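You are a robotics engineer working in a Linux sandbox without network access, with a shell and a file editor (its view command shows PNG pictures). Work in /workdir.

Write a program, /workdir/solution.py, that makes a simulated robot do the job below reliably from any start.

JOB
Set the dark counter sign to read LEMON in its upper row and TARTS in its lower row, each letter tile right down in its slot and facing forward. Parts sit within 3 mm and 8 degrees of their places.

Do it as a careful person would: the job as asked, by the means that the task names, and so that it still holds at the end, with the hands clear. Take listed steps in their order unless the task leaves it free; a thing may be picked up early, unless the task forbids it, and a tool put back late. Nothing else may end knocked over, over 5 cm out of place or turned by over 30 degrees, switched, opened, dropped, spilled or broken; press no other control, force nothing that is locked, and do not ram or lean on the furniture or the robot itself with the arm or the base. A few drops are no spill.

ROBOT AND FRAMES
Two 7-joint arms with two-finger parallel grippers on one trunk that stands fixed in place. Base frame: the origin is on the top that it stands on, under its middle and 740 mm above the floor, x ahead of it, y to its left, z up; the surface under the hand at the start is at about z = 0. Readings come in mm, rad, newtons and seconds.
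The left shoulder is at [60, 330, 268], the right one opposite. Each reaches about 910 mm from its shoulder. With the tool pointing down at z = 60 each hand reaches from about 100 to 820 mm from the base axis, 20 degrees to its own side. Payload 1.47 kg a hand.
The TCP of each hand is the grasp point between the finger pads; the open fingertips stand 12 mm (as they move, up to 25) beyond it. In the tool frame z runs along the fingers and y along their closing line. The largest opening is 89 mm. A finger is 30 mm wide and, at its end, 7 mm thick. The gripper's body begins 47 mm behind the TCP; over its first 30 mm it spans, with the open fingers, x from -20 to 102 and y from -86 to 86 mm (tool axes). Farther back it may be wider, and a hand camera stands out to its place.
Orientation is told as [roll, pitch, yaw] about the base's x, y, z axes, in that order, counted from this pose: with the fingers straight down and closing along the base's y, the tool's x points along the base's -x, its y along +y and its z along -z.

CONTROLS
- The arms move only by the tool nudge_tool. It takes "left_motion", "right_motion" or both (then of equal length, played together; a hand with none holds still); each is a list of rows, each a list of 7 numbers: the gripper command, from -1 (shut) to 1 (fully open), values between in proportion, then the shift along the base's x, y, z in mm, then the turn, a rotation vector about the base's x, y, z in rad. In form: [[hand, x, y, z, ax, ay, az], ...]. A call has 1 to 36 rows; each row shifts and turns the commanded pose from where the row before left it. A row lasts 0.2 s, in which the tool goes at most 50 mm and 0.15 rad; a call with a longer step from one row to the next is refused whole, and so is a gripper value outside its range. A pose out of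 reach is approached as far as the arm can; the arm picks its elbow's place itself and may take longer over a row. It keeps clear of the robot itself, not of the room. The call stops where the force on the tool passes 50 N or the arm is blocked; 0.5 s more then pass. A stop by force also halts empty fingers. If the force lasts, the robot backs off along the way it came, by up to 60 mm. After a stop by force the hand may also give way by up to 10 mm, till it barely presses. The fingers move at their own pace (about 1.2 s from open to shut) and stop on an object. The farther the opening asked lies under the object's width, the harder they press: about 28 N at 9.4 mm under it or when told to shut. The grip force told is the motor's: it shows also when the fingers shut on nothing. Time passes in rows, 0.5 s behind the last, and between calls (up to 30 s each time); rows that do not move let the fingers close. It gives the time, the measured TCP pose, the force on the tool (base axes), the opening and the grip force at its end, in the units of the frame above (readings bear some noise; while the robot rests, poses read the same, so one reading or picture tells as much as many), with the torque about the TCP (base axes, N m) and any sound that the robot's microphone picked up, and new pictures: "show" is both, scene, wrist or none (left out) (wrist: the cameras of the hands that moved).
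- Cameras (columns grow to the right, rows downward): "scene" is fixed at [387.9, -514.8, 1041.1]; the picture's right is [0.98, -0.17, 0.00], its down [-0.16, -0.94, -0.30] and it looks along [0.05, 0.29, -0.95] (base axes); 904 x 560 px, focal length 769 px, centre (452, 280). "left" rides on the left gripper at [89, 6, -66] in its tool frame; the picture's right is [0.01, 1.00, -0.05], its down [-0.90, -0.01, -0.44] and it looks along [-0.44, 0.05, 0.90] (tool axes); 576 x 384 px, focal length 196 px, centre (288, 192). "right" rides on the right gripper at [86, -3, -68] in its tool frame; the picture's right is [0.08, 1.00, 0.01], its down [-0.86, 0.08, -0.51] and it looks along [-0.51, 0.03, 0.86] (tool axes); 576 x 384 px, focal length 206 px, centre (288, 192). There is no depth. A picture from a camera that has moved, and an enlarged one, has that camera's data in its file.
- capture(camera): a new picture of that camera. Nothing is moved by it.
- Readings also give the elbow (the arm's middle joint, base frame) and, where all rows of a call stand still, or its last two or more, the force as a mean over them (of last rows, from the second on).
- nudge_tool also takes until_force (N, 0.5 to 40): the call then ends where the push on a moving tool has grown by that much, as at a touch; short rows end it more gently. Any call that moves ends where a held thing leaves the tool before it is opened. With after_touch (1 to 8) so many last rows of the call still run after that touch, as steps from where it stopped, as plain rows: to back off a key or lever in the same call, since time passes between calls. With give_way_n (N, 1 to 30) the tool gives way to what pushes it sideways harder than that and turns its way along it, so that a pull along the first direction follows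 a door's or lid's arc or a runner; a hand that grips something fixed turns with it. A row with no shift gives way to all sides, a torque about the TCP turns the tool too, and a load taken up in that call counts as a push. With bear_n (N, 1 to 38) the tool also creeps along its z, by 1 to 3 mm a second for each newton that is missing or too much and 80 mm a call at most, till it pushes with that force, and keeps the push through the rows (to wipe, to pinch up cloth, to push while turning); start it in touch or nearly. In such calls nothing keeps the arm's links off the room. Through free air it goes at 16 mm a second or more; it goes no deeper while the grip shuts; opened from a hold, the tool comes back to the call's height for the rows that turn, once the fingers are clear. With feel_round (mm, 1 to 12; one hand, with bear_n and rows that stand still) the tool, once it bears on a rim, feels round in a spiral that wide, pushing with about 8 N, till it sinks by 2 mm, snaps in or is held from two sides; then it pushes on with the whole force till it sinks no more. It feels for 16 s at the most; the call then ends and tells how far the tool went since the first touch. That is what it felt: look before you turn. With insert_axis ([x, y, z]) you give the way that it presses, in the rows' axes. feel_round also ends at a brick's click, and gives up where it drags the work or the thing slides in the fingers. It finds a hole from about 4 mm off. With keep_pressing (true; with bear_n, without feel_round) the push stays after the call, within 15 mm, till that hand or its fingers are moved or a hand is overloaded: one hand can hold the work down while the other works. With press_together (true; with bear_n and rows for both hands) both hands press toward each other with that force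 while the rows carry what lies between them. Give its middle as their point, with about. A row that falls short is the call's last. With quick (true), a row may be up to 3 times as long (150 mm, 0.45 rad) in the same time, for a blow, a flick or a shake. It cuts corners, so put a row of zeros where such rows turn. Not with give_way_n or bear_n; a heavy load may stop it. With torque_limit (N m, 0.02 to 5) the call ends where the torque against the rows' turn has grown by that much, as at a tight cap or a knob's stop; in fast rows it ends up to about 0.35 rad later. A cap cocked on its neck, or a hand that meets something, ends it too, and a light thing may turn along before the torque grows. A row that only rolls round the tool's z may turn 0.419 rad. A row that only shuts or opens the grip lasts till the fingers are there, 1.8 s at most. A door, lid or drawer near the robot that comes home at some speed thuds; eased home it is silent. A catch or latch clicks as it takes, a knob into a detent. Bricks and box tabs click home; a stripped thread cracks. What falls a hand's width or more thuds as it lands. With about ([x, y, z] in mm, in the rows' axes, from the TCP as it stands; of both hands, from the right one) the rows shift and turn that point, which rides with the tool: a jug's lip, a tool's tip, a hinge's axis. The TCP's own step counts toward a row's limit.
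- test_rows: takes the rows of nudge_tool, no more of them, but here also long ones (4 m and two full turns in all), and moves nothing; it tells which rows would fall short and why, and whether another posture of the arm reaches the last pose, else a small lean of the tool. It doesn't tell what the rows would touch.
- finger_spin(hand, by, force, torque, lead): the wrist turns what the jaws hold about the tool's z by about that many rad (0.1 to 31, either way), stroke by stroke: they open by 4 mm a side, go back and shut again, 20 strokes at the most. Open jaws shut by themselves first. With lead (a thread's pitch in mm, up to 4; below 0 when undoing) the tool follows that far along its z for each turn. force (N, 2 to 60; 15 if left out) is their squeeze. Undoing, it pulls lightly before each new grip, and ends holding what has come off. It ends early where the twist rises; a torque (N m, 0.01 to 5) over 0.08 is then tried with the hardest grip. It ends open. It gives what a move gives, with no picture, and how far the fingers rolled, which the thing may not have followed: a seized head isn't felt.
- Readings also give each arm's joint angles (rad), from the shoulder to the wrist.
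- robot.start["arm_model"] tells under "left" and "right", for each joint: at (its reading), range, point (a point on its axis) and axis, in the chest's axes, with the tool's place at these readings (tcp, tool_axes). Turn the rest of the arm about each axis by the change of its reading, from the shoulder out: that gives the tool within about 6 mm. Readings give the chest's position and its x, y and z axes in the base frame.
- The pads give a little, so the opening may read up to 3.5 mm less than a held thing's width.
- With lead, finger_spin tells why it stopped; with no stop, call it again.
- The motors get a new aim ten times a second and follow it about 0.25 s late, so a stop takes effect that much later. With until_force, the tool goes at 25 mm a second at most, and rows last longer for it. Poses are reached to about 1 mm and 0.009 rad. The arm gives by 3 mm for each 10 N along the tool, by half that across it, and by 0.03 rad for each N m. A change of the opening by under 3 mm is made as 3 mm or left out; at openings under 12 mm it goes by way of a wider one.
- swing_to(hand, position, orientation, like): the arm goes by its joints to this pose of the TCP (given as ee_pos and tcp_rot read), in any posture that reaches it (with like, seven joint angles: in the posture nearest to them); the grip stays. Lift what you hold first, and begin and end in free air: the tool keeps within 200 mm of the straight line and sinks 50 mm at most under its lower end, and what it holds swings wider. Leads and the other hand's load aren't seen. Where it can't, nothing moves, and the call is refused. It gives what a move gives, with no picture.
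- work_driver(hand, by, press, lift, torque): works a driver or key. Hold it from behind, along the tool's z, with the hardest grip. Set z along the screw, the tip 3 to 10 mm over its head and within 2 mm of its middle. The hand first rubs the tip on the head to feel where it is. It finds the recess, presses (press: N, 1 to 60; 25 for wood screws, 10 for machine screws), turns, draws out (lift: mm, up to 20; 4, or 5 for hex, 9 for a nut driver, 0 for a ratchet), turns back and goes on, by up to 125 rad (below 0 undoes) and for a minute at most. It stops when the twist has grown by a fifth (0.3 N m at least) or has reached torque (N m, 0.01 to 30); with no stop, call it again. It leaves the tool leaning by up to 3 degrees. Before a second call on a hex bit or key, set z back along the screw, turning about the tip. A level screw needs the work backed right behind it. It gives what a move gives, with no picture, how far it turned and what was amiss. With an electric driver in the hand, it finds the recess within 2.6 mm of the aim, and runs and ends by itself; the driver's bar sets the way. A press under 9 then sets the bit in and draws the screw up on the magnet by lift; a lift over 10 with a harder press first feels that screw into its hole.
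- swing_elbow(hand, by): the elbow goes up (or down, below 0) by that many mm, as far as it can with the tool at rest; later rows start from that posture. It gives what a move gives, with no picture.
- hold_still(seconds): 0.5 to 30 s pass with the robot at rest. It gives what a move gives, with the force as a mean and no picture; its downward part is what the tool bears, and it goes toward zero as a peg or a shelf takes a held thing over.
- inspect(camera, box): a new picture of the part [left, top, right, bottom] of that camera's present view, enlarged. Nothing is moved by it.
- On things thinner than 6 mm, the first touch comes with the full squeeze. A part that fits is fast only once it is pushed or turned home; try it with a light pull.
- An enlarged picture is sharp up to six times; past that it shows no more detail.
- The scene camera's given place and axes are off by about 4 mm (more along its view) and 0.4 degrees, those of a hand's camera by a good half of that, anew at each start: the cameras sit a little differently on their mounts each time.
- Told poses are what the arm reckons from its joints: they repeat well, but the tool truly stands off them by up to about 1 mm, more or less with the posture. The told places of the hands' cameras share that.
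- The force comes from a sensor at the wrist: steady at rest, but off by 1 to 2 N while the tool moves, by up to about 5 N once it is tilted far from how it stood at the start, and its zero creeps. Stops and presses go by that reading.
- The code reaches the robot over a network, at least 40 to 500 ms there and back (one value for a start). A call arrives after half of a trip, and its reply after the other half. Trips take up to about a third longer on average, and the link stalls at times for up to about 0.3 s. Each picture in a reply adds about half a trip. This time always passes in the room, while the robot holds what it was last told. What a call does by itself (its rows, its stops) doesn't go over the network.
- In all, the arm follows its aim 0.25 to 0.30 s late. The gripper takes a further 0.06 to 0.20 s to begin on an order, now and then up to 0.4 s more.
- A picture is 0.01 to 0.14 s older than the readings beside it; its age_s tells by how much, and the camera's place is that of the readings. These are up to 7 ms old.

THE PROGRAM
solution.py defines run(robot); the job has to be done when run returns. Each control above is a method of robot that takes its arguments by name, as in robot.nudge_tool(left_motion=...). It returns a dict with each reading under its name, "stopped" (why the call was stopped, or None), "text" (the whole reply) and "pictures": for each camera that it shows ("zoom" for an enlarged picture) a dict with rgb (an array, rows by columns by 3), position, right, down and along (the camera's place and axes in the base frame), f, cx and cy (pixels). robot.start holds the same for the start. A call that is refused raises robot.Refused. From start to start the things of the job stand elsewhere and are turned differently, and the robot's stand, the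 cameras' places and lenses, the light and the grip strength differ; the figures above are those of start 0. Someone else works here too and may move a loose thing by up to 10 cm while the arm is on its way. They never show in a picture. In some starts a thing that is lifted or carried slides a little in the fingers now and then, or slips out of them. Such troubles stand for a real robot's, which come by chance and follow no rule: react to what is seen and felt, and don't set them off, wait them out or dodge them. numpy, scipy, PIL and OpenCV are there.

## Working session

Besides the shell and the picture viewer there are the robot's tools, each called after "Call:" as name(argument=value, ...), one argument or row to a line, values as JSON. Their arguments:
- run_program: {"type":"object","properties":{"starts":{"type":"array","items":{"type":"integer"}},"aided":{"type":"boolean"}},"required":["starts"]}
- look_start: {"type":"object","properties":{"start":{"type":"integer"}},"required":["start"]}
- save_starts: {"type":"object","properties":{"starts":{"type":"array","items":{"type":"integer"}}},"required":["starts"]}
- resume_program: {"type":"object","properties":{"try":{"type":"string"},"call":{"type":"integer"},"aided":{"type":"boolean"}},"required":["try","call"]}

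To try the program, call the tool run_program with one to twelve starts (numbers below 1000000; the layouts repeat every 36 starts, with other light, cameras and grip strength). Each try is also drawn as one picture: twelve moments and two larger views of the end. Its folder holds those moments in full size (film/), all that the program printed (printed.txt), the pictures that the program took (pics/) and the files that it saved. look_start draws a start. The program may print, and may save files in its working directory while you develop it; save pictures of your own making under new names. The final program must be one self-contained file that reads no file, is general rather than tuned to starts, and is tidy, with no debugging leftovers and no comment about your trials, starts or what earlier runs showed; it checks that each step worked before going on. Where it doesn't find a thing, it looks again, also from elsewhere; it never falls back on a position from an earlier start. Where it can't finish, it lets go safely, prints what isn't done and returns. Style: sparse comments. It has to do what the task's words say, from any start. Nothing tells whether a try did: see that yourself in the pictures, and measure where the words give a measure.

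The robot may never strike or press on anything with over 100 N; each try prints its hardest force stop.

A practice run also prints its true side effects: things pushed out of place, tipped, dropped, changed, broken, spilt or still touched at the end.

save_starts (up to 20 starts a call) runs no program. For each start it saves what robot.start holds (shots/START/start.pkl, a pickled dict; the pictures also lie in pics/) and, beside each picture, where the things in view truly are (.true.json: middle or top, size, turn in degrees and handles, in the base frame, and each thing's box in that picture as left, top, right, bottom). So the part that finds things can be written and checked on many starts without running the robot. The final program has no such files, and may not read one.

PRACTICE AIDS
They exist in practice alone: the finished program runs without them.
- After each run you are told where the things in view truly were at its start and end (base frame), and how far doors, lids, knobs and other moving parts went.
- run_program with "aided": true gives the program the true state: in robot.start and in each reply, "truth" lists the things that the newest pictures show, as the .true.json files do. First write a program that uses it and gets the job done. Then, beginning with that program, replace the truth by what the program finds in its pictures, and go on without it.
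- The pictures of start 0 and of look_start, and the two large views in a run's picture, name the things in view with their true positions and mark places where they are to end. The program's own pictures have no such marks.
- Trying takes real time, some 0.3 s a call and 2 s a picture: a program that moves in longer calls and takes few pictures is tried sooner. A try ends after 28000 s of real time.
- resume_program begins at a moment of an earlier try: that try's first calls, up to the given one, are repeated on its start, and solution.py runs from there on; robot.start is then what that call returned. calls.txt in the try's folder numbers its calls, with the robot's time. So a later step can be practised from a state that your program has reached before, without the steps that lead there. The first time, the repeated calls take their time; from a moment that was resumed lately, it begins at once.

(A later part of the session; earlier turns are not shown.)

```bash
cd /workdir && cat src/h_look.py; cat runs/028_start16/out.txt | cut -c1-220
```

```text
# ---------------------------------------------------------------- looking

NARROW = 23.5
CLEARLY = 3.0  # of a section's full rating of 4.7
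SIGHT_WAYS = unit(np.array([(0, 0, 1), (0.7, 0, 1), (-0.7, 0, 1), (0, 0.7, 1), (0, -0.7, 1.0)]))


class Scout:
    """Moves the hands' cameras about and keeps the scene up to date."""

    def __init__(self, rig, scene):
        self.rig, self.scene, self.known, self.alarms = rig, scene, [], []
        self.room_views = [rig.view(name, picture) for name, picture in rig.robot.start["pictures"].items()]
        scene.counter = Counter(self.room_views)

    def learn_room(self, views):
        self.room_views += views
        for camera in self.rig.cameras.values():
            camera.learn_grey(self.room_views, self.scene.counter)
        self.scene.counter = Counter(self.room_views)

    def forget(self):
        """Lifts both hands above anything that may stand on the counter, and takes all of it as unknown."""
        scene = self.scene
        for hand in HANDS:
            self.rig.rise(hand, TALL + 24)
        scene.tiles, scene.blocks, scene.sign, scene.card = [], [], None, None
        scene.clutter = [box(frame(), (-2000, -2000, -500), (2000, 2000, TALL))]

    def look_round(self):
        """Turns each hand on the spot, to be sure of the wall before the arms travel."""
        rig, views = self.rig, []
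        self.forget()
        for hand in HANDS:
            try:
                rig.set_grip(hand, NARROW)
                way = -np.copysign(1.45, rig.joints(hand)[6])
                for _ in range(2):
                    rig.go(hand, rig.joints(hand) + way * np.eye(7)[6], alone=True)
                    views.append(rig.photo(hand))
            except Trouble as trouble:
                print(f"The {hand} hand cannot look round: {trouble}")
        self.learn_room(views)

    def sweep(self, views, thorough):
        """Adds wide pictures until each spot within reach was seen from several sides."""
        rig, scene = self.rig, self.scene
        circle = turn(np.outer(np.arange(14) * np.pi / 7, Z)) @ (95, 0, 20)
        spots = np.vstack([grid(np.arange(-300, 1000, 45), np.arange(-1100, 1100, 45), [20]), circle,
                           *(circle + arm.shoulder * (1, 1, 0) for arm in rig.arms.values())])
        spots = spots[(scene.counter.inset(spots) > 40) & (norm(spots) < 900) & (distance_to(rig.body, spots) > 15)]

        def quality(eyes, seen):
            rays = eyes[:, None] - spots
            return ramp(unit(rays) @ SIGHT_WAYS.T, 0.75, 0.95) * (seen * np.minimum(1, 450 / norm(rays)) ** 2)[..., None]

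        def gain(eyes, seen):
            return np.mean(np.exp(-have.sum(1)) - np.exp(-np.maximum(have, quality(eyes, seen)).sum(2)), 1)

        for _ in range(22):
            have = quality(np.array([v.eye for v in views]), np.array([v.worth(spots) > 0 for v in views])).max(0)
            hand, gained = rig.seek_view(HANDS, rig.eyes_over(spots, 60, 320, 400, 500), spots, gain)
            if hand is None and len(views) < 7:
                raise Surprise("the arms find no way to look over the counter")
            views += [rig.photo(hand)] if hand else []
            if gained < (0.005 if thorough else 0.015):
                break
        return views

    def survey(self, thorough):
        """Maps the counter afresh; tiles that have not moved keep their letters."""
        rig, scene = self.rig, self.scene
        self.known = scene.tiles or self.known
        self.forget()
        if scene.measured:
            scene.views = self.sweep([rig.photo(hand) for hand in HANDS], thorough)
        else:
            scene.views = self.sweep([v for v in self.room_views if v.camera.name in HANDS], thorough)
            self.learn_room([v for v in scene.views if v not in self.room_views])
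        scene.find_stands()
        if scene.sign and not scene.measured:
            self.calibrate()
            scene.find_stands()
        if scene.sign is None:
            raise Surprise("the sign is not to be seen")
        scene.find_tiles()
        scene.find_clutter()
        for k, tile in enumerate(scene.tiles):
            tile.proud = tile.in_sign()
            for old in self.known:
                if old.in_sign() and tile.in_sign() and old.seat[1:] == tile.seat[1:]:
                    old.pose, old.views = tile.pose @ inverse(old.seat.pose) @ old.pose, []
                if old.same_place(tile.pose) and bool(old.seat) == bool(tile.seat):
                    scene.tiles[k], old.seat, old.looks = old, tile.seat, 0
                    if old.seat:
                        old.reseat()

    def view_sign(self, hands, way):
        """A close-up of the sign from about that direction, or None."""
        rig, sign = self.rig, self.scene.sign
        points = sign.bounds(1)[1::2]

        def gain(eyes, seen):
            rays = eyes - sign.pose[:3, 3]
            return np.exp(5 * (unit(rays) @ unit(way) - 1)) * np.minimum(1, 380 / norm(rays)) * seen.mean(1) ** 3

        hand, _ = rig.seek_view(hands, rig.eyes_over(points, 300, 300, 400), points, gain)
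        return rig.close_up(hand, sign.bounds(15)) if hand else None

    def trace_sign(self, view):
        """The sign's outline as this picture alone has it, or None; the map stays as it is."""
        sign, others = self.scene.sign, self.scene.solids(self.scene.sign)
        pose, scale, best = sign.pose, sign.scale, (0.72, [None])
        for shift in grid((0, -6, 6), (0, -5, 5), [0]):
            sign.pose = pose @ frame(shift)
            outlines = fit(lambda: [Outline(view, sign, others)], [freedom(sign, SLIDING), resizing(sign, 0.04)],
                           (8, 6, 4, 3, 2, 1.2, 0.8))
            best = max(best, (rack_match(outlines), outlines), key=lambda fitted: fitted[0])
            sign.pose, sign.scale = pose, scale
        return best[1][0]

    def calibrate(self):
        """Takes pictures of the sign and the fingers, from which all later measures follow."""
        rig, views, fingers = self.rig, [], []
        for hand, first in zip(HANDS, (0.5, -0.5)):
            for heading, width in zip(first + np.array([0, 2.1, 4.2]), (80, 50, NARROW)):
                views.append(self.view_sign([hand], np.array([np.cos(heading), np.sin(heading), 1.9])))
                rig.set_grip(hand, width)
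                tips = apply(rig.tool(hand), grid((-5, 25), (-width / 2 - 22, width / 2 + 22), (-15, 30)))
                fingers.append(Fingers(rig.close_up(hand, tips), rig.width(hand)))
        if not self.measure([view for view in views if view], fingers):
            for hand in HANDS:
                rig.cameras[hand].error = np.zeros(6)
            self.room_views = [v for v in self.room_views if v.camera.name not in HANDS] + list(map(rig.photo, HANDS))
            raise Surprise("the pictures of the sign do not agree")

    def measure(self, views, fingers):
        """Fits the hand cameras' mounts, the counter's height and the set's size; whether the pictures agree."""
        scene, sign = self.scene, self.scene.sign
        for sign.pose, _ in sign.variants(sign.pose):
            traced = [outline for view in views if (outline := self.trace_sign(view))]
            if len(traced) >= 3:
                break
        views = [outline.view for outline in traced]
        cameras, shifts = [self.rig.cameras[hand] for hand in HANDS], grid(*[np.arange(-12, 13)] * 3)
        for camera in cameras:
            contrast = sum(pair.contrast(shifts) for pair in fingers if pair.view.camera is camera)
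            camera.error[:3] -= shifts[contrast.argmax()] @ camera.mount[:3, :3]
        unknowns = [freedom(sign, (10, 10, 8, 0, 0, 0.2)), resizing(sign, 0.04),
                    *map(mounting, cameras), *map(wobble, views)]

        def finger_outlines():
            return [Outline(pair.view, pair, behind_robot=False) for pair in fingers]

        traced += fit(finger_outlines, unknowns, (2, 1.5, 1))
        for reach in (30, 10) if views else ():
            solve(traced, unknowns, reach)
        outlines = fit(lambda: [Outline(v, sign, scene.solids(sign)) for v in views] + finger_outlines(), unknowns,
                       (2, 1.2, 0.8, 0.8))
        agreeing = [rack_match([o]) > 0.72 and norm(o.view.error[:3]) < 2.2 for o in outlines if o.thing is sign]
        print("calibrated", np.round([rack_match([o]) if o.thing is sign else o.hits().mean() for o in outlines], 2), sign.pose[:3, 3].round(1), round(sign.scale * 242, 1), np.round([norm(v.error[:3]) for v in views], 1))
        if len(agreeing) >= 3 and all(agreeing):
            scene.level, scene.scale, scene.measured = sign.pose[2, 3], sign.scale, True
        return scene.measured

    def legibility(self, faces, eyes, seen):
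        """For each eye and face (tile, side), how well it could be read; seen holds the faces' corners."""
        rays = eyes[:, None] - np.array([tile.pose[:3, 3] for tile, _ in faces])
        slant = np.sum(unit(rays) * [side * tile.pose[:3, 1] for tile, side in faces], -1)
        whole = seen.reshape(len(eyes), len(faces), -1).all(2)
        return ramp(slant, 0.17, 0.45) * ramp(norm(rays), 650, 400) * ramp(unit(rays)[..., 2], 0.3, 0.55) * whole

    def read_tiles(self, enough, among=None):
        """Reads faces until enough() holds or no unread face can be seen."""
        rig, scene = self.rig, self.scene
        for _ in range(25):
            faces = [(tile, side) for tile in scene.tiles if not tile.letter and tile.looks < 5 and tile in (among or [tile])
                     for side in ((-1,) if tile.back_known else (-1, 1)) if side * tile.pose[2, 1] > -0.5]
            if enough() or not faces:
                return
            points = np.vstack([tile.face(side, (-11, 11), (-15, 15), 1.0) for tile, side in faces])
            hand, _ = rig.seek_view(HANDS, rig.eyes_over(points, 260, 230, 380), points,
                                    lambda eyes, seen: np.sum(self.legibility(faces, eyes, seen) ** 2, 1))
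            if hand is None:
                return
            eye = (rig.tool(hand) @ rig.cameras[hand].mount)[:3, 3]
            seen = rig.in_sight(hand, rig.tool(hand), points) & ~hidden(eye, points, rig.body + scene.solids())
            legible = self.legibility(faces, eye[None], seen)[0]
            for (tile, side), worth in zip(faces, legible):
                if worth > 0.6 * legible.max():
                    self.read_tile(tile, rig.close_up(hand, tile.bounds(14)))

    def read_tile(self, tile, view):
        scene = self.scene
        tile.looks += 1
        tile.views = tile.views[-2:] + [view]
        match, count = self.fit_tile(tile, tile.views)
        if match < (0.55 if tile.seat else 0.8) and count > 25:
            scene.tiles.remove(tile)
            rival = scene.tile_at(tile.pose[:3, 3], tile.views)
            better = self.fit_tile(rival, tile.views)[0] if rival else 0
            print("rival", tile.pose[:3, 3].round(), round(match, 2), round(better, 2), count)
            if better > match + 0.05:
                tile.pose, tile.seat, tile.back_known, match = rival.pose, None, False, better
            if match > 0.45 or len(tile.views) < 2:
                scene.tiles.append(tile)
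        side = int(np.sign((view.eye - tile.pose[:3, 3]) @ tile.pose[:3, 1]))
        if match > 0.5 and view.shows(tile.face(side, (-10, 0, 10), (-13, 0, 13), 1.0), scene.solids(tile)).all():
            letter = read_face(view, tile, side)
            if letter is not None:
                tile.pose = tile.pose @ FLIP if (side > 0) == bool(letter) else tile.pose
                tile.letter, tile.back_known = letter or None, True
        if tile.seat:
            tile.reseat()

    def fit_tile(self, tile, close_ups):
        """Fits the tile to its pictures; gives the tally for the last close-up."""
        others = self.scene.solids(tile)
        if tile.seat:
            views, unknowns = close_ups[-1:], [freedom(tile, (1, 1, 0.5, 0.01, 0.01, 0.02))]
        else:
            views = best_views(self.scene.views, tile.bounds(0), others, 3) + close_ups
            unknowns = [tile.freedom(), *map(wobble, close_ups)]
        outlines = fit(lambda: [Outline(view, tile, others) for view in views], unknowns, (4, 3, 2, 1.2, 0.8))
        return tally([o for o in outlines if o.view is close_ups[-1]])

    def glance(self, hand, tile):
        """A picture of the tile's surroundings, which must hold nothing new."""
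        middle = tile.pose[:3, 3]
        view = self.rig.close_up(hand, middle + grid((-80, 80), (-80, 80), (-middle[2], 0)))
        area = self.scene.newcomers(view, middle)
        if area:
            print("newcomer", area)
        if area > 250 and not any(norm(middle - place) < 20 for place in self.alarms):
            self.alarms.append(middle)
            raise Surprise("something new stands in the way")
        return view

    def confirm(self, tile, view):
        """Refines the tile's pose from a near picture, which must show it in its place unless that is hidden."""
        scene, reaches = self.scene, (5, 3, 2, 1.2, 0.8)
        if tile.seat:
            self.confirm_rack(tile.seat.rack, view)
            unknown, reaches = freedom(tile, (0.4, 0.4, 0, 0.01, 0.01, 0.02)), reaches[2:]
        else:
            unknown = tile.freedom() if tile.lies_level() else freedom(tile, (1, 1, 1, 0.03, 0.03, 0.03))
        before = tile.pose
        match, count = scene.refit(tile, [view], [unknown], reaches)
        DEBUG.append(("tile", round(match, 2), count, (tile.pose - before)[:3, 3].round(1), round(57.3 * angle_between(tile.pose, before), 1)))
        if count > 12 and (match < 0.55 or norm((tile.pose - before)[:3, 3]) > (3 if tile.seat else 8)):
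            tile.pose, tile.letter, tile.back_known, tile.views = before, None, False, []
            raise Surprise("a tile is not seen where it should be")
        if tile.seat or count <= 12:
            tile.pose = before

    def confirm_rack(self, rack, view):
        if not self.scene.refit_rack(rack, view):
            raise Surprise("a stand is not seen where it was")

    def see_grip(self, hand):
        """The held tile's pose between the fingers, or None if the picture does not show it clearly."""
        rig, tile = self.rig, self.rig.held[hand]
        if abs(tile.pose[1, 2]) > 0.5:
            return None
        view = rig.close_up(hand, rig.carried(hand).bounds(18))
        rating, pose = Section(view, rig.tool(hand), tile, self.scene.solids()).find_held()
        DEBUG.append(("grip", round(rating, 2), (pose - tile.pose)[:3, 3].round(1), round(57.3 * angle_between(pose, tile.pose), 1)))
        if rating < CLEARLY:
            return None
        return pose if tile.offset(pose) > 1.5 else tile.pose

    def sits_home(self, hand, tile):
        """Whether the tile between the open fingers is seen to stand upright and right down in its slot."""
        view, tool = self.rig.close_up(hand, tile.bounds(30)), self.rig.tool(hand)
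        if not self.scene.refit_rack(tile.seat.rack, view):
            return False
        tool = tool @ frame(Y * (inverse(tool) @ tile.pose)[:3, 3])
        section = Section(view, tool, tile.placed(inverse(tool) @ tile.pose), self.scene.solids(tile))
        rating, height, lean = section.find_seated()
        DEBUG.append(("sits", round(rating, 2), round(height, 1), round(57.3 * lean, 1)))
        return rating > CLEARLY and height < 1.8 and abs(lean) < 0.055
[103] calibrated [0.96 0.99 0.99 0.96 0.96 1.   1.   1.   1.   0.97 1.   1.  ] [ 222.7 -131.7   -5.5] 239.1 [0.6 0.6 0.3 0.4 0.9 0.5]
[103] surveyed 13 176.8
[115] rival [194.   2.  72.] 0.79 0.89 72
[116] rival [176.  90.  72.] 0.62 0 60
[126] rival [176.  91.  72.] 0.61 0 66
[130] rival [176.  91.  72.] 0.6 0 60
[132] rival [174.  91.  72.] 0.73 0 63
[132] carry L [ 95. 175.  28.] left 5.2 [-0.9  0.  -0.5] [ 129. -147.   70.] 237.1
[138]    tile 1.0 48 [0.8 0.3 0. ] 0.0
[141]    tile 0.93 45 [-1.4 -0.5  0. ] 0.1
[143]    width 0.1 [-0.5, 0.0, -0.6] 27.6
[144] Trying again: no free way for the arm
[144] Trying again: no free way for the arm
[144] Trying again: no free way for the arm
[204] surveyed 13 454.3
[209]    grip 3.84 [1.4 0.  3.5] 3.0
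[211]    grip 3.78 [0.8 0.  0.4] 0.2
[212]    rack 0.55 20 [0. 0. 0.] 0.0
[212] Trying again: a stand is not seen where it was
[283] surveyed 13 602.9
[289]    grip 4.29 [-3.2  0.   8.3] 0.2
[291]    grip 4.24 [-0.2  0.   0. ] 0.1
[292]    rack 0.55 16 [0. 0. 0.] 0.0
[292] Trying again: a stand is not seen where it was
[347] surveyed 10 720.8
[353]    grip 4.38 [0.4 0.  2. ] 1.5
[355]    grip 4.31 [-0.9  0.  -0.1] 0.1
[356]    rack 0.55 22 [0. 0. 0.] 0.0
[356] Trying again: a stand is not seen where it was
[415] surveyed 12 848.9
[421]    grip 4.38 [-0.3  0.   0.1] 0.3
[422]    rack 1.0 22 [ 0.5 -0.3 -0.1] 0.1
[424]    grip 3.95 [-0.4  0.  -0.2] 0.0
[425]    rack 1.0 28 [-0.1 -0.1 -0.1] 0.1
[427]    touch [ 0.4  0.2 10.1] [-0.4, -2.1, 1.8] 889.1
[428]    bear [ 0.2  0.  11.9] [-0.3, -0.7, 6.3]
[429]    bear [ 0.8 -0.5 11.2] [0.8, 0.0, 10.8]
[430]    bear [ 2.1 -0.5  9.8] [2.9, 0.0, 13.2]
[431]    bear [ 2.7 -0.9  8.9] [4.9, 1.4, 16.0]
[432]    bear [ 0.9 -0.2  6.8] [6.0, 0.2, 16.0]
[433]    bear [0.6 0.  4.4] [5.7, 0.0, 15.9]
[434]    bear [-0.4 -0.6  2.4] [5.2, 1.1, 17.0]
[435]    bear [-0.8 -0.1  1.8] [4.6, 0.2, 20.5]
[436]    bear [-0.9 -0.2  1.4] [3.7, 0.9, 21.3]
[437]    push [-0.6 -0.1 -0.4]
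[440]    rack 1.0 27 [ 0.1 -0.1  0.2] 0.0
[440]    sits 4.19 1.5 -0.6
[457] carry T [ 284. -378.   28.] left 1.3 [-0.3  0.  -1. ] [ 153. -195.   41.] 923.8
[462]    tile 1.0 45 [ 0.  -0.4  0. ] 0.3
[464]    tile 0.93 45 [-0.3  0.1  0. ] 0.3
[466]    width 0.1 [0.2, -1.3, 0.6] 28.2
[472]    grip 3.52 [ 0.4  0.  -1.9] 0.5
[473]    rack 0.93 147 [-0.5  0.3  0.4] 0.1
[475]    grip 3.87 [ 0.4  0.  -1.1] 0.2
[476]    rack 0.93 131 [0.  0.2 0.6] 0.1
[478]    touch [ 0.2 -0.3  8.5] [0.1, -1.3, 1.7] 976.2
[479]    bear [ 0.   0.  10.5] [-0.2, 0.4, 5.3]
[480]    bear [ 0.2 -0.3 10.4] [-0.7, 2.2, 8.7]
[481]    bear [ 0.4 -0.5  9.7] [-1.0, 3.1, 13.5]
[482]    bear [ 0.2 -0.5  9. ] [-1.0, 3.1, 15.6]
[483]    bear [ 0.1 -0.8  8. ] [-1.2, 3.7, 16.8]
[484]    bear [ 0.1 -0.8  8. ] [-1.2, 3.8, 16.7]
[485]    push [ 0.  -0.7  6. ]
[491]    rack 0.98 138 [0.5 0.5 0.5] 0.1
[495]    bear [ 0.1 -0.7 13.1] [0.3, 0.1, 4.5]
[496]    bear [ 0.4 -1.1 13.3] [0.5, 0.5, 8.8]
[497]    bear [ 0.3 -0.9 13.2] [0.6, 0.2, 11.3]
[498]    bear [ 0.2 -0.7 13.1] [1.0, 0.5, 13.9]
[499]    bear [ 0.3 -0.9 12.6] [1.2, 0.5, 16.5]
[500]    bear [ 0.5 -1.1 11.5] [0.3, 0.2, 18.9]
[501]    bear [-0.3  0.4  9.1] [0.7, 1.3, 19.7]
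[502]    bear [-0.2  0.3  7. ] [0.0, 1.2, 20.4]
[503]    bear [-0.3  0.2  7. ] [-0.6, 2.8, 23.7]
[504]    bear [-0.  -0.4  6.8] [-1.3, 6.1, 29.7]
[505]    bear [-0.  -0.4  6.8] [-1.3, 6.2, 29.9]
[505]    press -0.2
[508] carry R [164. 135.  70.] left 0.8 [-0.3  0.  -1. ] [ 234. -153.   41.] 1022.3
[510]    rack 0.97 213 [0.2 0.6 1.2] 0.2
[510]    tile 1.0 45 [-0.1 -0.1  0. ] 1.2
[512]    rack 1.0 178 [-0.3 -0.2  1.6] 0.1
[512]    tile 1.0 45 [-0.1  0.1  0. ] 1.0
[514]    width 0.1 [0.3, -0.7, 0.8] 28.0
[518]    grip 3.99 [0.  0.  0.9] 0.3
[519]    rack 1.0 137 [-0.4 -0.7  0.8] 0.0
[521]    grip 4.01 [0.6 0.  0.5] 0.5
[522]    rack 1.0 57 [-0.   0.2  0.7] 0.0
[524]    touch [ 0.7 -0.4  9.3] [0.5, -1.5, 1.1] 1055.0
[525]    bear [ 0.  -0.2 11.3] [-0.2, 0.4, 5.7]
[526]    bear [ 0.  -0.2 11. ] [-0.4, 0.3, 8.9]
[527]    bear [-0.2 -0.3  9.8] [-0.9, 1.8, 12.7]
[528]    bear [-0.1 -0.4  8.8] [-1.2, 2.8, 15.2]
[529]    bear [ 0.  -0.5  7.4] [-1.2, 2.6, 18.0]
[530]    bear [ 0.  -0.5  7.4] [-1.3, 2.6, 18.0]
[531]    push [ 0.6 -0.4  5.3]
[536]    rack 1.0 177 [-0.5 -0.2  0.6] 0.1
[540]    bear [-0.1 -0.8 11.2] [-0.4, -1.6, 4.4]
[541]    bear [ 0.2 -1.1 11.2] [-0.3, -1.2, 9.6]
[542]    bear [ 0.2 -1.1 11.1] [-0.3, -0.7, 13.1]
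[543]    bear [ 0.3 -1.2 11. ] [-0.3, -0.5, 16.4]
[544]    bear [-0.2 -0.2  8.4] [-0.5, 0.0, 17.5]
[545]    bear [-0.4  0.1  6.6] [-0.6, 0.1, 18.2]
[546]    bear [-0.1 -0.9  6.8] [-1.1, 2.7, 23.6]
[547]    bear [ 0.1 -1.2  6.8] [-1.1, 3.2, 28.8]
[548]    bear [ 0.1 -1.1  6.8] [-1.7, 0.8, 27.7]
[548]    press -0.2
[551] carry A [ 376. -340.   70.] left 0.9 [ 0.3  0.  -1. ] [ 192. -174.   41.] 1094.5
[553]    rack 0.91 219 [0.1 1.9 1.1] 0.2
[553]    tile 0.98 45 [-0.1 -0.2  0. ] 1.3
[555]    rack 0.92 198 [-0.4 -0.6  1.4] 0.1
[555]    tile 1.0 45 [-0.  -0.2  0. ] 1.3
[557]    width 0.1 [0.5, -1.3, 1.1] 27.5
[570]    grip 3.55 [-0.3  0.   6.1] 0.5
[572]    grip 3.69 [-0.2  0.   0.1] 0.1
[573]    rack 0.93 266 [-0.3  0.   0.5] 0.1
[575]    grip 3.66 [ 0.   0.  -0.5] 0.0
[576]    rack 0.95 175 [ 0.2 -0.6  1.5] 0.2
[578]    touch [-0.2 -0.2  8.6] [0.5, -0.4, 1.2] 1141.0
[579]    bear [-0.1 -0.2 10.5] [0.2, 1.1, 5.1]
[580]    bear [-0.3 -0.2 10. ] [0.4, 1.2, 7.7]
[581]    bear [ 0.1 -0.3  8.5] [-0.5, 1.4, 9.2]
[582]    bear [-0.1 -0.4  7. ] [-0.7, 2.4, 11.9]
[583]    bear [ 0.3 -0.4  5.5] [-0.5, 1.6, 12.5]
[584]    bear [ 0.2 -0.3  3. ] [-0.5, 1.7, 12.9]
[585]    bear [-0.1 -0.4  1.9] [0.2, 3.5, 15.8]
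[586]    bear [ 0.1 -0.5  1.9] [-0.9, 4.9, 19.1]
[587]    bear [ 0.1 -0.5  1.8] [-0.5, 4.0, 20.3]
[588]    push [-0.2 -0.4 -0.2]
[591]    rack 1.0 167 [-0.4  0.7  1.3] 0.3
[591]    sits 3.3 0.5 1.7
[592] carry S [ 336. -224.   28.] left 0.2 [ 0.  0. -1.] [ 314. -114.   42.] 1156.6
[594]    tile 1.0 45 [-0.   0.3  0. ] 0.0
[596]    tile 0.91 47 [0.2 0.  0. ] 0.2
[598]    width 0.1 [0.9, -0.6, 1.3] 27.9
[601]    grip 3.48 [-0.2  0.   0.1] 0.4
[602]    rack 1.0 119 [0.8 0.2 0.5] 0.0
[604]    grip 3.86 [ 0.1  0.  -0.8] 1.0
[605]    rack 1.0 62 [-0.1  0.   0.7] 0.1
[607]    touch [ 0.2 -0.4  8.3] [1.6, -1.4, 1.1] 1185.9
[608]    bear [ 0.1 -0.2 10.3] [0.5, 0.8, 5.8]
[609]    bear [0.2 0.  9.9] [0.4, 0.7, 8.7]
[610]    bear [0.3 0.  8.6] [0.0, 1.9, 11.2]
[611]    bear [ 0.  -0.2  7.6] [0.4, 3.6, 14.8]
[612]    bear [ 0.5 -0.3  6.9] [0.0, 4.8, 17.3]
[613]    bear [ 0.4 -0.2  6.5] [0.3, 3.5, 16.9]
[614]    push [ 0.6 -0.2  4.4]
[619]    rack 1.0 105 [0.1 0.1 0.3] 0.1
[623]    bear [-0.3 -0.2 11.8] [0.9, -1.0, 4.8]
[624]    bear [ 0.1 -0.7 11.7] [-0.6, -0.4, 10.5]
[625]    bear [ 0.6 -1.3 11.7] [-0.8, -0.4, 13.7]
[626]    bear [ 0.4 -1.1 11.4] [-0.2, -0.4, 16.3]
[627]    bear [-0.3 -0.   8.7] [0.0, 0.0, 16.1]
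[628]    bear [ 0.3 -0.4  7.2] [-0.7, -0.7, 17.7]
[629]    bear [ 0.4 -0.6  7.2] [-1.0, 2.3, 23.2]
[630]    bear [ 0.5 -0.8  7.2] [-1.2, 2.4, 26.6]
[631]    bear [ 0.7 -1.4  6.8] [-1.5, 2.9, 31.8]
[632]    bear [ 0.4 -0.9  6.8] [-0.8, 0.7, 30.5]
[632]    press -0.2
[635] carry T [ 327. -477.   42.] right 0.8 [ 0.  0. -1.] [ 274. -133.   41.] 1226.0
[637]    rack 1.0 226 [-0.2 -1.5  1.2] 0.2
[637]    tile 1.0 45 [0. 0. 0.] 0.3
[639]    rack 1.0 184 [-0.2  0.   0.8] 0.0
[639]    tile 1.0 45 [ 0.  -0.1  0. ] 0.7
[641]    width 0.1 [0.3, -0.5, 0.3] 27.8
[646]    grip 3.72 [-0.8  0.   0.8] 0.8
[647]    rack 0.89 196 [-0.  -0.7 -0.1] 0.1
[649]    grip 3.86 [ 1.4  0.  -1. ] 0.8
[650]    rack 0.91 104 [-0.3  0.4  0.1] 0.2
[652]    touch [0.3 0.3 8.5] [0.9, -0.3, -0.3] 1263.0
[653]    bear [ 0.3  0.2 10.2] [-0.6, -1.7, 5.4]
[654]    bear [0.4 0.2 9. ] [-1.0, -0.9, 7.5]
[655]    bear [0.4 0.2 7. ] [-1.7, -1.1, 10.3]
[656]    bear [0.6 0.2 5.8] [-0.5, -0.9, 11.5]
[657]    bear [0.5 0.3 3.4] [-0.6, -2.1, 11.8]
[658]    bear [0.1 0.3 2.2] [-0.5, -2.3, 14.8]
[659]    bear [0.1 0.4 1.8] [-2.1, -4.1, 20.7]
[660]    bear [0.1 0.4 1.8] [-2.0, -4.1, 20.6]
[661]    push [ 0.4  0.3 -0.2]
[664]    rack 0.67 103 [ 0.4 -0.1 -0.1] 0.5
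[664]    sits 3.62 0.5 0.6
[665] carry M [141. -10.  42.] left 0.8 [ 0.  0. -1.] [ 210. -106.   70.] 1279.0
[669]    rack 0.98 248 [0.2 0.  2. ] 0.2
[669]    tile 1.0 45 [0.2 0.  0. ] 0.7
[671]    rack 0.99 164 [-0.  -0.2  1.5] 0.0
[671]    tile 1.0 45 [-0.   0.2  0. ] 0.7
[673]    width 0.1 [1.1, -1.2, 1.4] 28.4
[682]    grip 3.78 [-0.6  0.   0.8] 0.6
[683]    rack 0.9 331 [-0.4  0.   1. ] 0.5
[685]    grip 3.86 [-0.8  0.   0.2] 0.7
[686]    rack 0.91 157 [ 0.2 -0.1  1.4] 0.1
[688]    touch [ 0.1 -0.2  9. ] [0.8, -1.2, 1.5] 1318.7
[689]    bear [ 0.  -0.1 11. ] [0.3, 0.7, 6.6]
[690]    bear [ 0.1 -0.3 10.4] [0.1, 1.2, 10.2]
[691]    bear [ 0.5 -0.4  9.3] [-0.3, 2.1, 13.3]
[692]    bear [ 0.3 -0.5  8.3] [0.5, 2.7, 16.1]
[693]    bear [ 0.4 -0.5  7.4] [-0.1, 3.7, 19.1]
[694]    bear [ 0.3 -0.6  7.3] [0.1, 3.8, 19.1]
[695]    push [ 0.3 -0.4  5.3]
[700]    rack 0.9 359 [-0.2  0.2  0.8] 0.1
[704]    bear [ 0.1 -0.7 11.9] [0.4, -0.1, 5.9]
[705]    bear [ 0.3 -1.2 11.9] [-0.1, -0.3, 11.7]
[706]    bear [ 0.3 -1.  11.8] [-0.3, -1.1, 14.8]
[707]    bear [ 0.4 -0.9 11.6] [-0.8, -0.9, 18.2]
[708]    bear [ 0.6 -0.6  9.5] [-0.9, -0.5, 20.0]
[709]    bear [-0.2  0.4  7.2] [0.2, 0.0, 20.2]
[710]    bear [ 0.2 -0.4  6.6] [-3.3, 1.2, 25.4]
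[711]    bear [ 0.4 -0.8  6.6] [-2.5, 2.8, 29.6]
[712]    bear [ 0.4 -0.8  6.6] [-1.7, 1.4, 28.9]
[712]    press -0.4
[715] carry E [184.  46.  72.] left 0.4 [ 0.  0. -1.] [ 169. -126.   71.] 1355.5
[719]    rack 0.98 282 [ 0.3 -0.6  1.8] 0.0
[719]    tile 1.0 32 [0.2 0.  0. ] 0.5
[721]    rack 0.99 178 [ 0.2 -0.2  1.7] 0.0
[721]    tile 1.0 28 [0. 0. 0.] 0.7
[723]    width 0.1 [1.4, -1.3, 1.2] 27.8
[732]    grip 3.85 [-0.2  0.   1.4] 1.1
[733]    rack 0.88 344 [ 0.3 -0.3  0.9] 0.1
[735]    grip 3.45 [ 0.9  0.  -0.4] 1.3
[736]    rack 0.94 208 [-0.1  0.1  1.5] 0.0
[738]    touch [-0.2 -0.1  8.8] [0.8, -0.8, 1.1] 1392.3
[739]    bear [ 0.  -0.3 10.8] [0.8, 0.8, 5.8]
[740]    bear [ 0.  -0.4 10.7] [0.9, 1.5, 10.0]
[741]    bear [-0.2 -0.8  9.3] [-0.2, 2.0, 11.9]
[742]    bear [-0.2 -0.6  8.3] [0.1, 1.9, 15.5]
[743]    bear [-0.1 -0.8  6.4] [-0.9, 1.7, 16.6]
[744]    bear [ 0.  -0.3  4.1] [-0.4, 0.8, 16.5]
[745]    bear [ 0.  -0.3  2. ] [-0.8, 1.1, 17.7]
[746]    bear [ 0.  -0.2  1.9] [-0.6, 1.3, 17.6]
[747]    push [-0.2 -0.4 -0.1]
[750]    rack 0.98 207 [-0.3 -0.1  1.7] 0.1
[750]    sits 3.55 0.2 1.1
[751] carry O [ 379. -432.   71.] right 0.8 [ 0.  0. -1.] [250. -86.  72.] 1406.8
[754]    rack 0.84 158 [-0.   0.8  1.2] 0.1
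[754]    tile 0.82 45 [-0.1  0.1  0. ] 0.4
[756]    rack 0.73 119 [-0.2  0.2  0.9] 0.1
[756]    tile 0.73 45 [0.1 0.  0. ] 0.9
[758]    width 0.1 [0.8, -0.4, 0.2] 27.4
[763]    grip 3.74 [-0.9  0.   0.2] 0.0
[764]    rack 0.94 289 [0.8 0.2 0.2] 0.3
[766]    grip 3.31 [-1.2  0.   0.8] 0.0
[767]    rack 0.81 222 [-0.   0.2  0.7] 0.0
[769]    touch [0.3 0.4 8.4] [0.6, -0.6, 0.6] 1441.0
[770]    bear [ 0.1  0.1 10.4] [-1.0, -2.1, 5.6]
[771]    bear [0.6 0.5 9.4] [-0.2, -3.0, 9.4]
[772]    bear [0.8 0.2 8. ] [-1.6, -2.4, 12.0]
[773]    bear [0.1 0.4 6.8] [-0.3, -4.0, 14.4]
[774]    bear [0.4 0.1 5.4] [-1.2, -3.7, 16.4]
[775]    bear [0.4 0.1 5.3] [-1.2, -3.7, 16.4]
[776]    push [ 0.6 -0.   3.3]
[783]    rack 0.91 349 [-0.5 -0.6  0.7] 0.1
[787]    bear [ 0.2 -0.3 10.5] [1.1, -1.3, 5.4]
[788]    bear [ 0.8 -1.8 10.3] [1.4, -0.3, 11.5]
[789]    bear [ 0.4 -1.3 10.1] [1.3, -0.9, 15.0]
[790]    bear [-0.1 -0.5  8.6] [0.8, -0.3, 16.9]
[791]    bear [-0.2 -0.7  6.7] [1.2, 0.2, 18.4]
[792]    bear [-0.2 -0.5  6.6] [1.2, 0.4, 21.7]
[793]    bear [ 0.2 -0.9  6.6] [-0.5, 2.5, 29.3]
[794]    bear [ 0.2 -0.9  6.6] [-0.5, 1.2, 28.6]
[794]    press -0.4
[797] carry N [122.  78.  42.] left 1.0 [ 0.  0. -1.] [291. -66.  71.] 1483.5
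[801]    rack 0.98 214 [-0.7  0.   1.7] 0.1
[801]    tile 1.0 45 [ 0.1 -0.   0. ] 0.4
[803]    rack 1.0 138 [0.5 0.2 1.6] 0.1
[803]    tile 1.0 45 [ 0.1 -0.2  0. ] 0.7
[805]    width 0.1 [1.1, -1.4, 1.0] 27.9
[816]    grip 3.78 [-0.4  0.   1.1] 0.1
[817]    rack 0.94 265 [0.7 0.3 0.1] 0.2
[819]    grip 3.77 [-0.5  0.   1.7] 0.2
[820]    rack 0.84 246 [-0.2 -0.2  0.6] 0.0
[822]    touch [0.2 0.1 9.7] [1.2, -1.6, 0.2] 1522.8
[823]    bear [ 0.2 -0.1 11.4] [0.3, 0.2, 5.6]
[824]    bear [ 0.1 -0.1  9.6] [-0.1, 0.8, 7.2]
[825]    bear [-0.1 -0.1  8.1] [0.6, 1.9, 8.8]
[826]    bear [0.1 0.  6.3] [-0.3, 0.7, 9.4]
[827]    bear [ 0.2 -0.1  3.5] [-0.7, 0.9, 10.2]
[828]    bear [ 0.3 -0.2  3.5] [-1.2, 2.8, 15.7]
[829]    bear [ 0.4 -0.4  3.5] [-2.6, 4.8, 21.0]
[830]    bear [ 0.4 -0.4  3.5] [-2.5, 4.7, 20.9]
[831]    push [0.3 0.2 1.5]
[834]    rack 0.9 224 [0.1 0.4 0.8] 0.1
[834]    sits 3.56 0.5 0.0
[846]    proofread LTRASTMEON
[847] The sign reads LEMON TARTS.
[847] calls 848 pics 252 real 1786 cpu 444 MB 589
```

```bash
cd /workdir && cat src/j_job.py
```

```text
# ---------------------------------------------------------------- the job

UPRIGHT = RESTS[:1]
LYING = RESTS[1:3] + tuple((axes @ FLIP[:3, :3], height) for axes, height in RESTS[1:3])
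PATIENCE = 10  # setbacks in a row after which the robot gives up


def lane_part(work, lane, start, end):
    """Tool poses along the lane from one height above the grasp to another."""
    ends = np.vstack([0 * Z, lane.bends])
    between = sorted((z for z in ends[:, 2] if min(start, end) < z < max(start, end)), reverse=bool(start > end))
    return [shifted(work, [np.interp(z, ends[:, 2], column) for column in ends.T]) for z in (*between, end)]


def as_held(tile):
    """The held tile's turn and height when the hand points down and all but touches the counter."""
    depth = max(tile.bounds(0)[:, 2].max(), tip_reach(tile.span(Y)) + 3)
    return [(TOOL_DOWN @ tile.pose[:3, :3], (depth - tile.pose[2, 3]) / tile.scale)]


def letter_for(seat):
    return WORDS[seat.row][seat.column]


def is_right(tile):
    return tile.letter == letter_for(tile.seat) and angle_between(tile.pose, tile.seat.pose) < 0.1


class Setter:
    def __init__(self, robot):
        self.scene = Scene()
        self.rig = Rig(robot, self.scene)
        self.scout, self.planner = Scout(self.rig, self.scene), Planner(self.rig, self.scene)
        self.mapped, self.thorough, self.urgencies, self.finished = False, False, {}, set()

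    def empty_seats(self):
        return [seat for seat in self.scene.sign.seats() if not self.scene.tile_in(seat)]

    def set_seats(self):
        return {tile.seat[1:] for tile in self.scene.tiles if tile.in_sign() and is_right(tile) and not tile.proud}

    def pairs(self):
        """The empty seats, each with a tile for it or None."""
        free, pairs = [tile for tile in self.scene.tiles if not tile.in_sign()], []
        for seat in self.empty_seats():
            tile = min((t for t in free if t.letter == letter_for(seat)), key=lambda t: bool(t.seat), default=None)
            free = [t for t in free if t is not tile]
            pairs.append((seat, tile))
        return pairs

    def holds(self, hand, span):
        return span - 4.5 < self.rig.width(hand) < span + 2

    def check_hold(self, hand):
        if not self.holds(hand, self.rig.held[hand].span(Y)):
            self.rig.held[hand] = None
            raise Surprise("the tile has left the fingers")

    def leave(self, hand, work, lane):
        rig = self.rig
        height, top = (rig.aim[hand] - work)[2, 3], lane.bends[-1, 2]
        if rig.line(hand, *lane_part(work, lane, height, top)):
            rig.move(hand, *lane_part(work, lane, (rig.aim[hand] - work)[2, 3], top))
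            raise Surprise("the way up was interrupted")

    def pick(self, tile, move):
        rig, scout, (hand, grasp, lane, *_) = self.rig, self.scout, move
        tile.tries.append((hand, grasp))
        rig.go(hand, lane.joints[-1], [lane.joints])
        rig.set_grip(hand, grasp.span + PLAY)
        scout.confirm(tile, scout.glance(hand, tile))
        work = tile.pose @ grasp.pose
        hover = tile.bounds(0)[:, 2].max() + 8 - apply(work, finger_balls(grasp.span)[:, :3])[:, 2].min()
        try:
            rig.creep(hand, *lane_part(work, lane, np.inf, hover))
            scout.confirm(tile, rig.close_up(hand, tile.bounds(25)))
            work = tile.pose @ grasp.pose
            rig.creep(hand, *lane_part(work, lane, hover, hover - 3), *lane_part(work, lane, hover - 3, 0))
            in_hand, free = (inverse(rig.tool(hand)) @ tile.pose)[:3, 3], rig.load(hand)
            in_hand[1] = TANG_HALF[2] * tile.scale * grasp.pose[2, 1]
            rig.set_grip(hand, 0)
            DEBUG.append(("width", round(rig.width(hand) - grasp.span, 1), rig.now[f"{hand}_contact_force"], rig.now[f"{hand}_grasp_force"]))
            if not self.holds(hand, grasp.span):
                rig.set_grip(hand, grasp.span + PLAY)
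                raise Surprise("the fingers did not close squarely on the tile")
            if tile.seat and rig.is_caught(hand, free):
                rig.line(hand, work)
                rig.set_grip(hand, grasp.span + PLAY)
                raise Trouble("the tile does not come out of its slot")
            self.scene.tiles.remove(tile)
            rig.held[hand], tile.pose, tile.seat, tile.views = tile, frame(in_hand, grasp.pose[:3, :3].T), None, []
        finally:
            self.leave(hand, work, lane)

    def bring(self, hand, goals):
        """Carries the held tile over a goal, or else over a free place; gives that goal and the lane down to it."""
        rig, planner, tile = self.rig, self.planner, self.rig.held[hand]
        for _ in range(5):
            found = planner.delivery(hand, goals)
            for rests in (UPRIGHT, LYING, as_held(tile)):
                found = found or planner.delivery(hand, planner.resting_places(tile, rests))
            if not found:
                raise Surprise("there is no place to put the tile down")
            (goal, lane), planned = found, tile.pose
            rig.go(hand, lane.joints[-1], [lane.joints])
            self.check_hold(hand)
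            seen = self.scout.see_grip(hand)
            tile.pose = planned if seen is None else seen
            if seen is None and goal.seat:
                goals = []
            elif tile.offset(planned) < 3:
                break
        return goal, lane

    def put(self, hand, goals):
        rig, scout, tile = self.rig, self.scout, self.rig.held[hand]
        goal, lane = self.bring(hand, goals if tile.attempts < 3 else [])
        view = scout.glance(hand, tile.placed(goal.pose))
        if goal.seat:
            scout.confirm_rack(goal.seat.rack, view)
        tile.attempts += 1
        place = goal.seat or goal
        work = place.pose @ inverse(tile.pose)
        try:
            rig.creep(hand, *lane_part(work, lane, np.inf, LIFT + 8))
            self.check_hold(hand)
            if tile.attempts == 1 and (seen := scout.see_grip(hand)) is not None and tile.offset(seen) > 6.5:
                raise Trouble("the tile seems to have slid in the fingers")
            if goal.seat:
                scout.confirm_rack(goal.seat.rack, rig.close_up(hand, tile.placed(place.pose).bounds(35)))
            work = place.pose @ inverse(tile.pose)
            if rig.line(hand, *lane_part(work, lane, LIFT + 8, LIFT - 2), step=3.0, until_force=4.0):
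                raise Trouble("the tile touches too early")
            free = rig.load(hand)
            rig.line(hand, shifted(work, -2 * Z), step=1.5, until_force=4.0)
            self.check_hold(hand)
            if goal.seat:
                self.insert(hand, work, free)
            down = (rig.tool(hand) - work)[2, 3] < 1.5
            rig.set_grip(hand, tile.span(Y) + PLAY)
            rig.back_off(hand, shifted(rig.aim[hand], 10 * Z))
            rig.held[hand], tile.pose, tile.seat = None, place.pose, goal.seat
            tile.tries, tile.looks, tile.attempts, tile.proud = [], 0, 0, bool(goal.seat)
            self.scene.tiles.append(tile)
            tile.proud = tile.proud and not (down and scout.sits_home(hand, tile))
        finally:
            self.leave(hand, work, lane)
        if not goal.seat:
            scout.confirm(tile, rig.close_up(hand, tile.bounds(40)))

    def insert(self, hand, work, free):
        """Pushes the held tile, which touches the mouth of its tight slot, as deep as the grip can."""
        rig, touch = self.rig, self.rig.tool(hand)

        def push(force):
            upright = rig.tool(hand)
            rig.bear(hand, np.r_[upright[:2, 3], work[2, 3] - 2], free + force)
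            rig.line(hand, shifted(upright, (rig.tool(hand) - upright)[2, 3] * Z))

        def has_entered():
            self.check_hold(hand)
            return rig.tool(hand)[2, 3] < min(max(touch[2, 3] - 2.5, work[2, 3] + 6), work[2, 3] + 9)

        DEBUG.append(("touch", (rig.tool(hand) - work)[:3, 3].round(1), rig.now[f"{hand}_contact_force"], rig.now["time_s"]))
        if (touch - work)[2, 3] > SLOT_DEPTH + 3.5:
            raise Trouble("the tile touches too early")
        push(16)
        DEBUG.append(("push", (rig.tool(hand) - work)[:3, 3].round(1)))
        if has_entered():
            return
        found = rig.feel_down(hand, 11.0)
        DEBUG.append(("feel", (rig.tool(hand) - work)[:3, 3].round(1), found))
        if not (has_entered() or found or rig.is_caught(hand, free)):
            rig.back_off(hand, shifted(touch, 8 * Z))
            raise Trouble("the tile does not find its slot")
        push(16)

    def press(self, tile):
        """Rocks and presses a tile home with the fingertips, which also measures its height."""
        rig, scout = self.rig, self.scout
        move = self.planner.pressing(tile)
        if not move:
            raise Surprise("a tile cannot be reached to press it down")
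        hand, grasp, lane, *_ = move
        tile.tries.append((hand, grasp))
        rig.go(hand, lane.joints[-1], [lane.joints])
        scout.confirm_rack(tile.seat.rack, scout.glance(hand, tile))
        rig.set_grip(hand, 0)
        work = tile.pose @ grasp.pose
        top = work[:3, 3] - STANDOFF * Z
        try:
            rig.creep(hand, *lane_part(work, lane, np.inf, LIFT - 4))
            free = rig.load(hand)
            rig.line(hand, shifted(work, -(STANDOFF + 4) * Z), step=1.5, until_force=4.0)
            for aside, force in ((0, 27), (2, 30), (-2, 33), (0, 38)):
                rig.bear(hand, top + aside * tile.pose[:3, 0] - 7 * Z, free + force)
                height, firm = rig.tool(hand)[2, 3] - top[2], rig.load(hand) > free + 15
                DEBUG.append(("press", round(height, 1)))
                if height < 0.8:
                    break
            rig.back_off(hand, shifted(work, (height + 6) * Z))
        finally:
            self.leave(hand, work, lane)
        rig.set_grip(hand, NARROW)
        if height > 2.5 or not firm:
            raise Surprise("a tile does not stand at its height in the sign")
        tile.proud = False

    def carry(self, tile, goals, cornered=False):
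        """Moves the tile to one of the goals, if one grasp can do that."""
        move = self.planner.transfer(tile, goals, cornered)
        if move:
            print("carry", tile.letter, tile.pose[:3, 3].round(), move.hand, round(move.cost, 1), move.grasp.pose[:3, 2].round(1), move.goal.pose[:3, 3].round(), self.rig.now["time_s"])
            self.pick(tile, move)
            self.put(move.hand, [move.goal])
        return bool(move)

    def set_aside(self, tile):
        """Stands the tile, or else lays it, where it can be read and grasped afresh."""
        tile.relays += 1
        ways = ((UPRIGHT, False), (LYING, False), (UPRIGHT + LYING, True))
        return tile.relays <= 8 and any(self.carry(tile, self.planner.resting_places(tile, rests), cornered)
                                        for rests, cornered in ways)

    def correct(self, tile):
        """Reads a tile in the sign that may not belong there, and takes it out if it does not."""
        tile.letter, tile.looks = None, 0
        self.scout.read_tiles(lambda: False, [tile])
        if tile in self.scene.tiles and tile.in_sign() and not is_right(tile) and not self.set_aside(tile):
            raise Surprise("a wrong tile stands in the sign")

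    def goals_for(self, tile):
        return [Goal(seat.pose, seat, 0) for seat in self.empty_seats() if letter_for(seat) == tile.letter]

    def urgency(self, seat, tile):
        """Awkward moves come first, while the slots beside them are empty; then the lower row."""
        if seat not in self.urgencies:
            move = self.planner.transfer(tile, [Goal(seat.pose, seat, 0)])
            self.urgencies[seat] = (move.cost if move else 9) + 0.5 * seat.row
        return self.urgencies[seat]

    def advance(self):
        """Makes one move toward the finished sign."""
        self.scout.read_tiles(lambda: all(tile for _, tile in self.pairs()))
        pairs = self.pairs()
        missing = "".join(letter_for(seat) for seat, tile in pairs if not tile)
        unread = [tile for tile in self.scene.tiles if missing and not tile.letter and not tile.seat]
        if not pairs or any(self.set_aside(tile) for tile in unread):
            return
        for seat, tile in sorted((pair for pair in pairs if pair[1]), key=lambda pair: -self.urgency(*pair)):
            if self.carry(tile, [Goal(seat.pose, seat, 0)]) or self.set_aside(tile):
                return
        self.thorough = True
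        raise Surprise(f"no tile is found for {missing}" if missing else "no grasp is found for the remaining tiles")

    def proofread(self):
        """Reads the sign afresh; a face that cannot be seen keeps the letter read before."""
        tiles = {tile: tile.letter for tile in self.scene.tiles if tile.in_sign()}
        for tile in tiles:
            tile.letter, tile.looks, tile.views = None, 3, []
        try:
            self.scout.read_tiles(lambda: False, tiles)
        finally:
            DEBUG.append(("proofread", "".join(tile.letter or "?" for tile in tiles)))
            for tile, letter in tiles.items():
                tile.letter = tile.letter or letter

    def step(self):
        """Does the next thing; whether all is done."""
        rig, scene = self.rig, self.scene
        loaded = [hand for hand in HANDS if rig.held[hand]]
        proud = min((t for t in scene.tiles if t.in_sign() and t.proud), key=lambda t: len(t.tries), default=None)
        for hand in loaded:
            self.check_hold(hand)
        if not self.mapped:
            self.scout.survey(self.thorough)
            self.mapped, self.urgencies = True, {}
            print("surveyed", len(self.scene.tiles), self.rig.now["time_s"])
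        elif loaded:
            self.put(loaded[0], self.goals_for(rig.held[loaded[0]]))
        elif doubtful := [tile for tile in scene.tiles if tile.in_sign() and not is_right(tile)]:
            self.correct(doubtful[0])
        elif proud and (len(proud.tries) < 2 or not self.empty_seats()):
            self.press(proud)
        elif self.empty_seats():
            self.advance()
        else:
            self.proofread()
            return len(self.set_seats()) == len(scene.sign.seats())
        return False

    def work(self):
        self.scout.look_round()
        setbacks, record, done = 0, 0, False
        while not done and setbacks < PATIENCE:
            try:
                done = self.step()
            except Trouble as trouble:
                print(f"Trying again: {trouble}")
                setbacks += 1
                if isinstance(trouble, Surprise) or setbacks % 3 == 0:
                    self.mapped = False
            if self.scene.tiles:
                self.finished = self.set_seats()
            if len(self.finished) > record:
                setbacks, record = 0, len(self.finished)

    def let_go(self, hand):
        """Puts the held tile on a free place, or failing that on whatever lies below it."""
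        rig = self.rig
        try:
            if not self.mapped:
                self.scout.survey(False)
            self.put(hand, [])
        except Trouble:
            if rig.held[hand]:
                above = rig.aim[hand]
                rig.line(hand, shifted(above, (self.scene.level - above[2, 3]) * Z), step=3.0, until_force=4.0)
                rig.set_grip(hand, rig.width(hand) + PLAY)
                rig.held[hand] = None
                rig.line(hand, above)

    def withdraw(self):
        for hand in HANDS:
            try:
                if self.rig.held[hand]:
                    self.let_go(hand)
                self.rig.rise(hand, TALL)
            except Trouble as trouble:
                print(f"The {hand} hand could not withdraw: {trouble}")


def run(robot):
    setter = Setter(robot)
    setter.work()
    setter.withdraw()
    left = [f"{letter} (letter {column + 1} of {word})" for row, word in enumerate(WORDS)
            for column, letter in enumerate(word) if (row, column) not in setter.finished]
    print(f"Not set: {', '.join(left)}." if left else f"The sign reads {' '.join(WORDS)}.")
```

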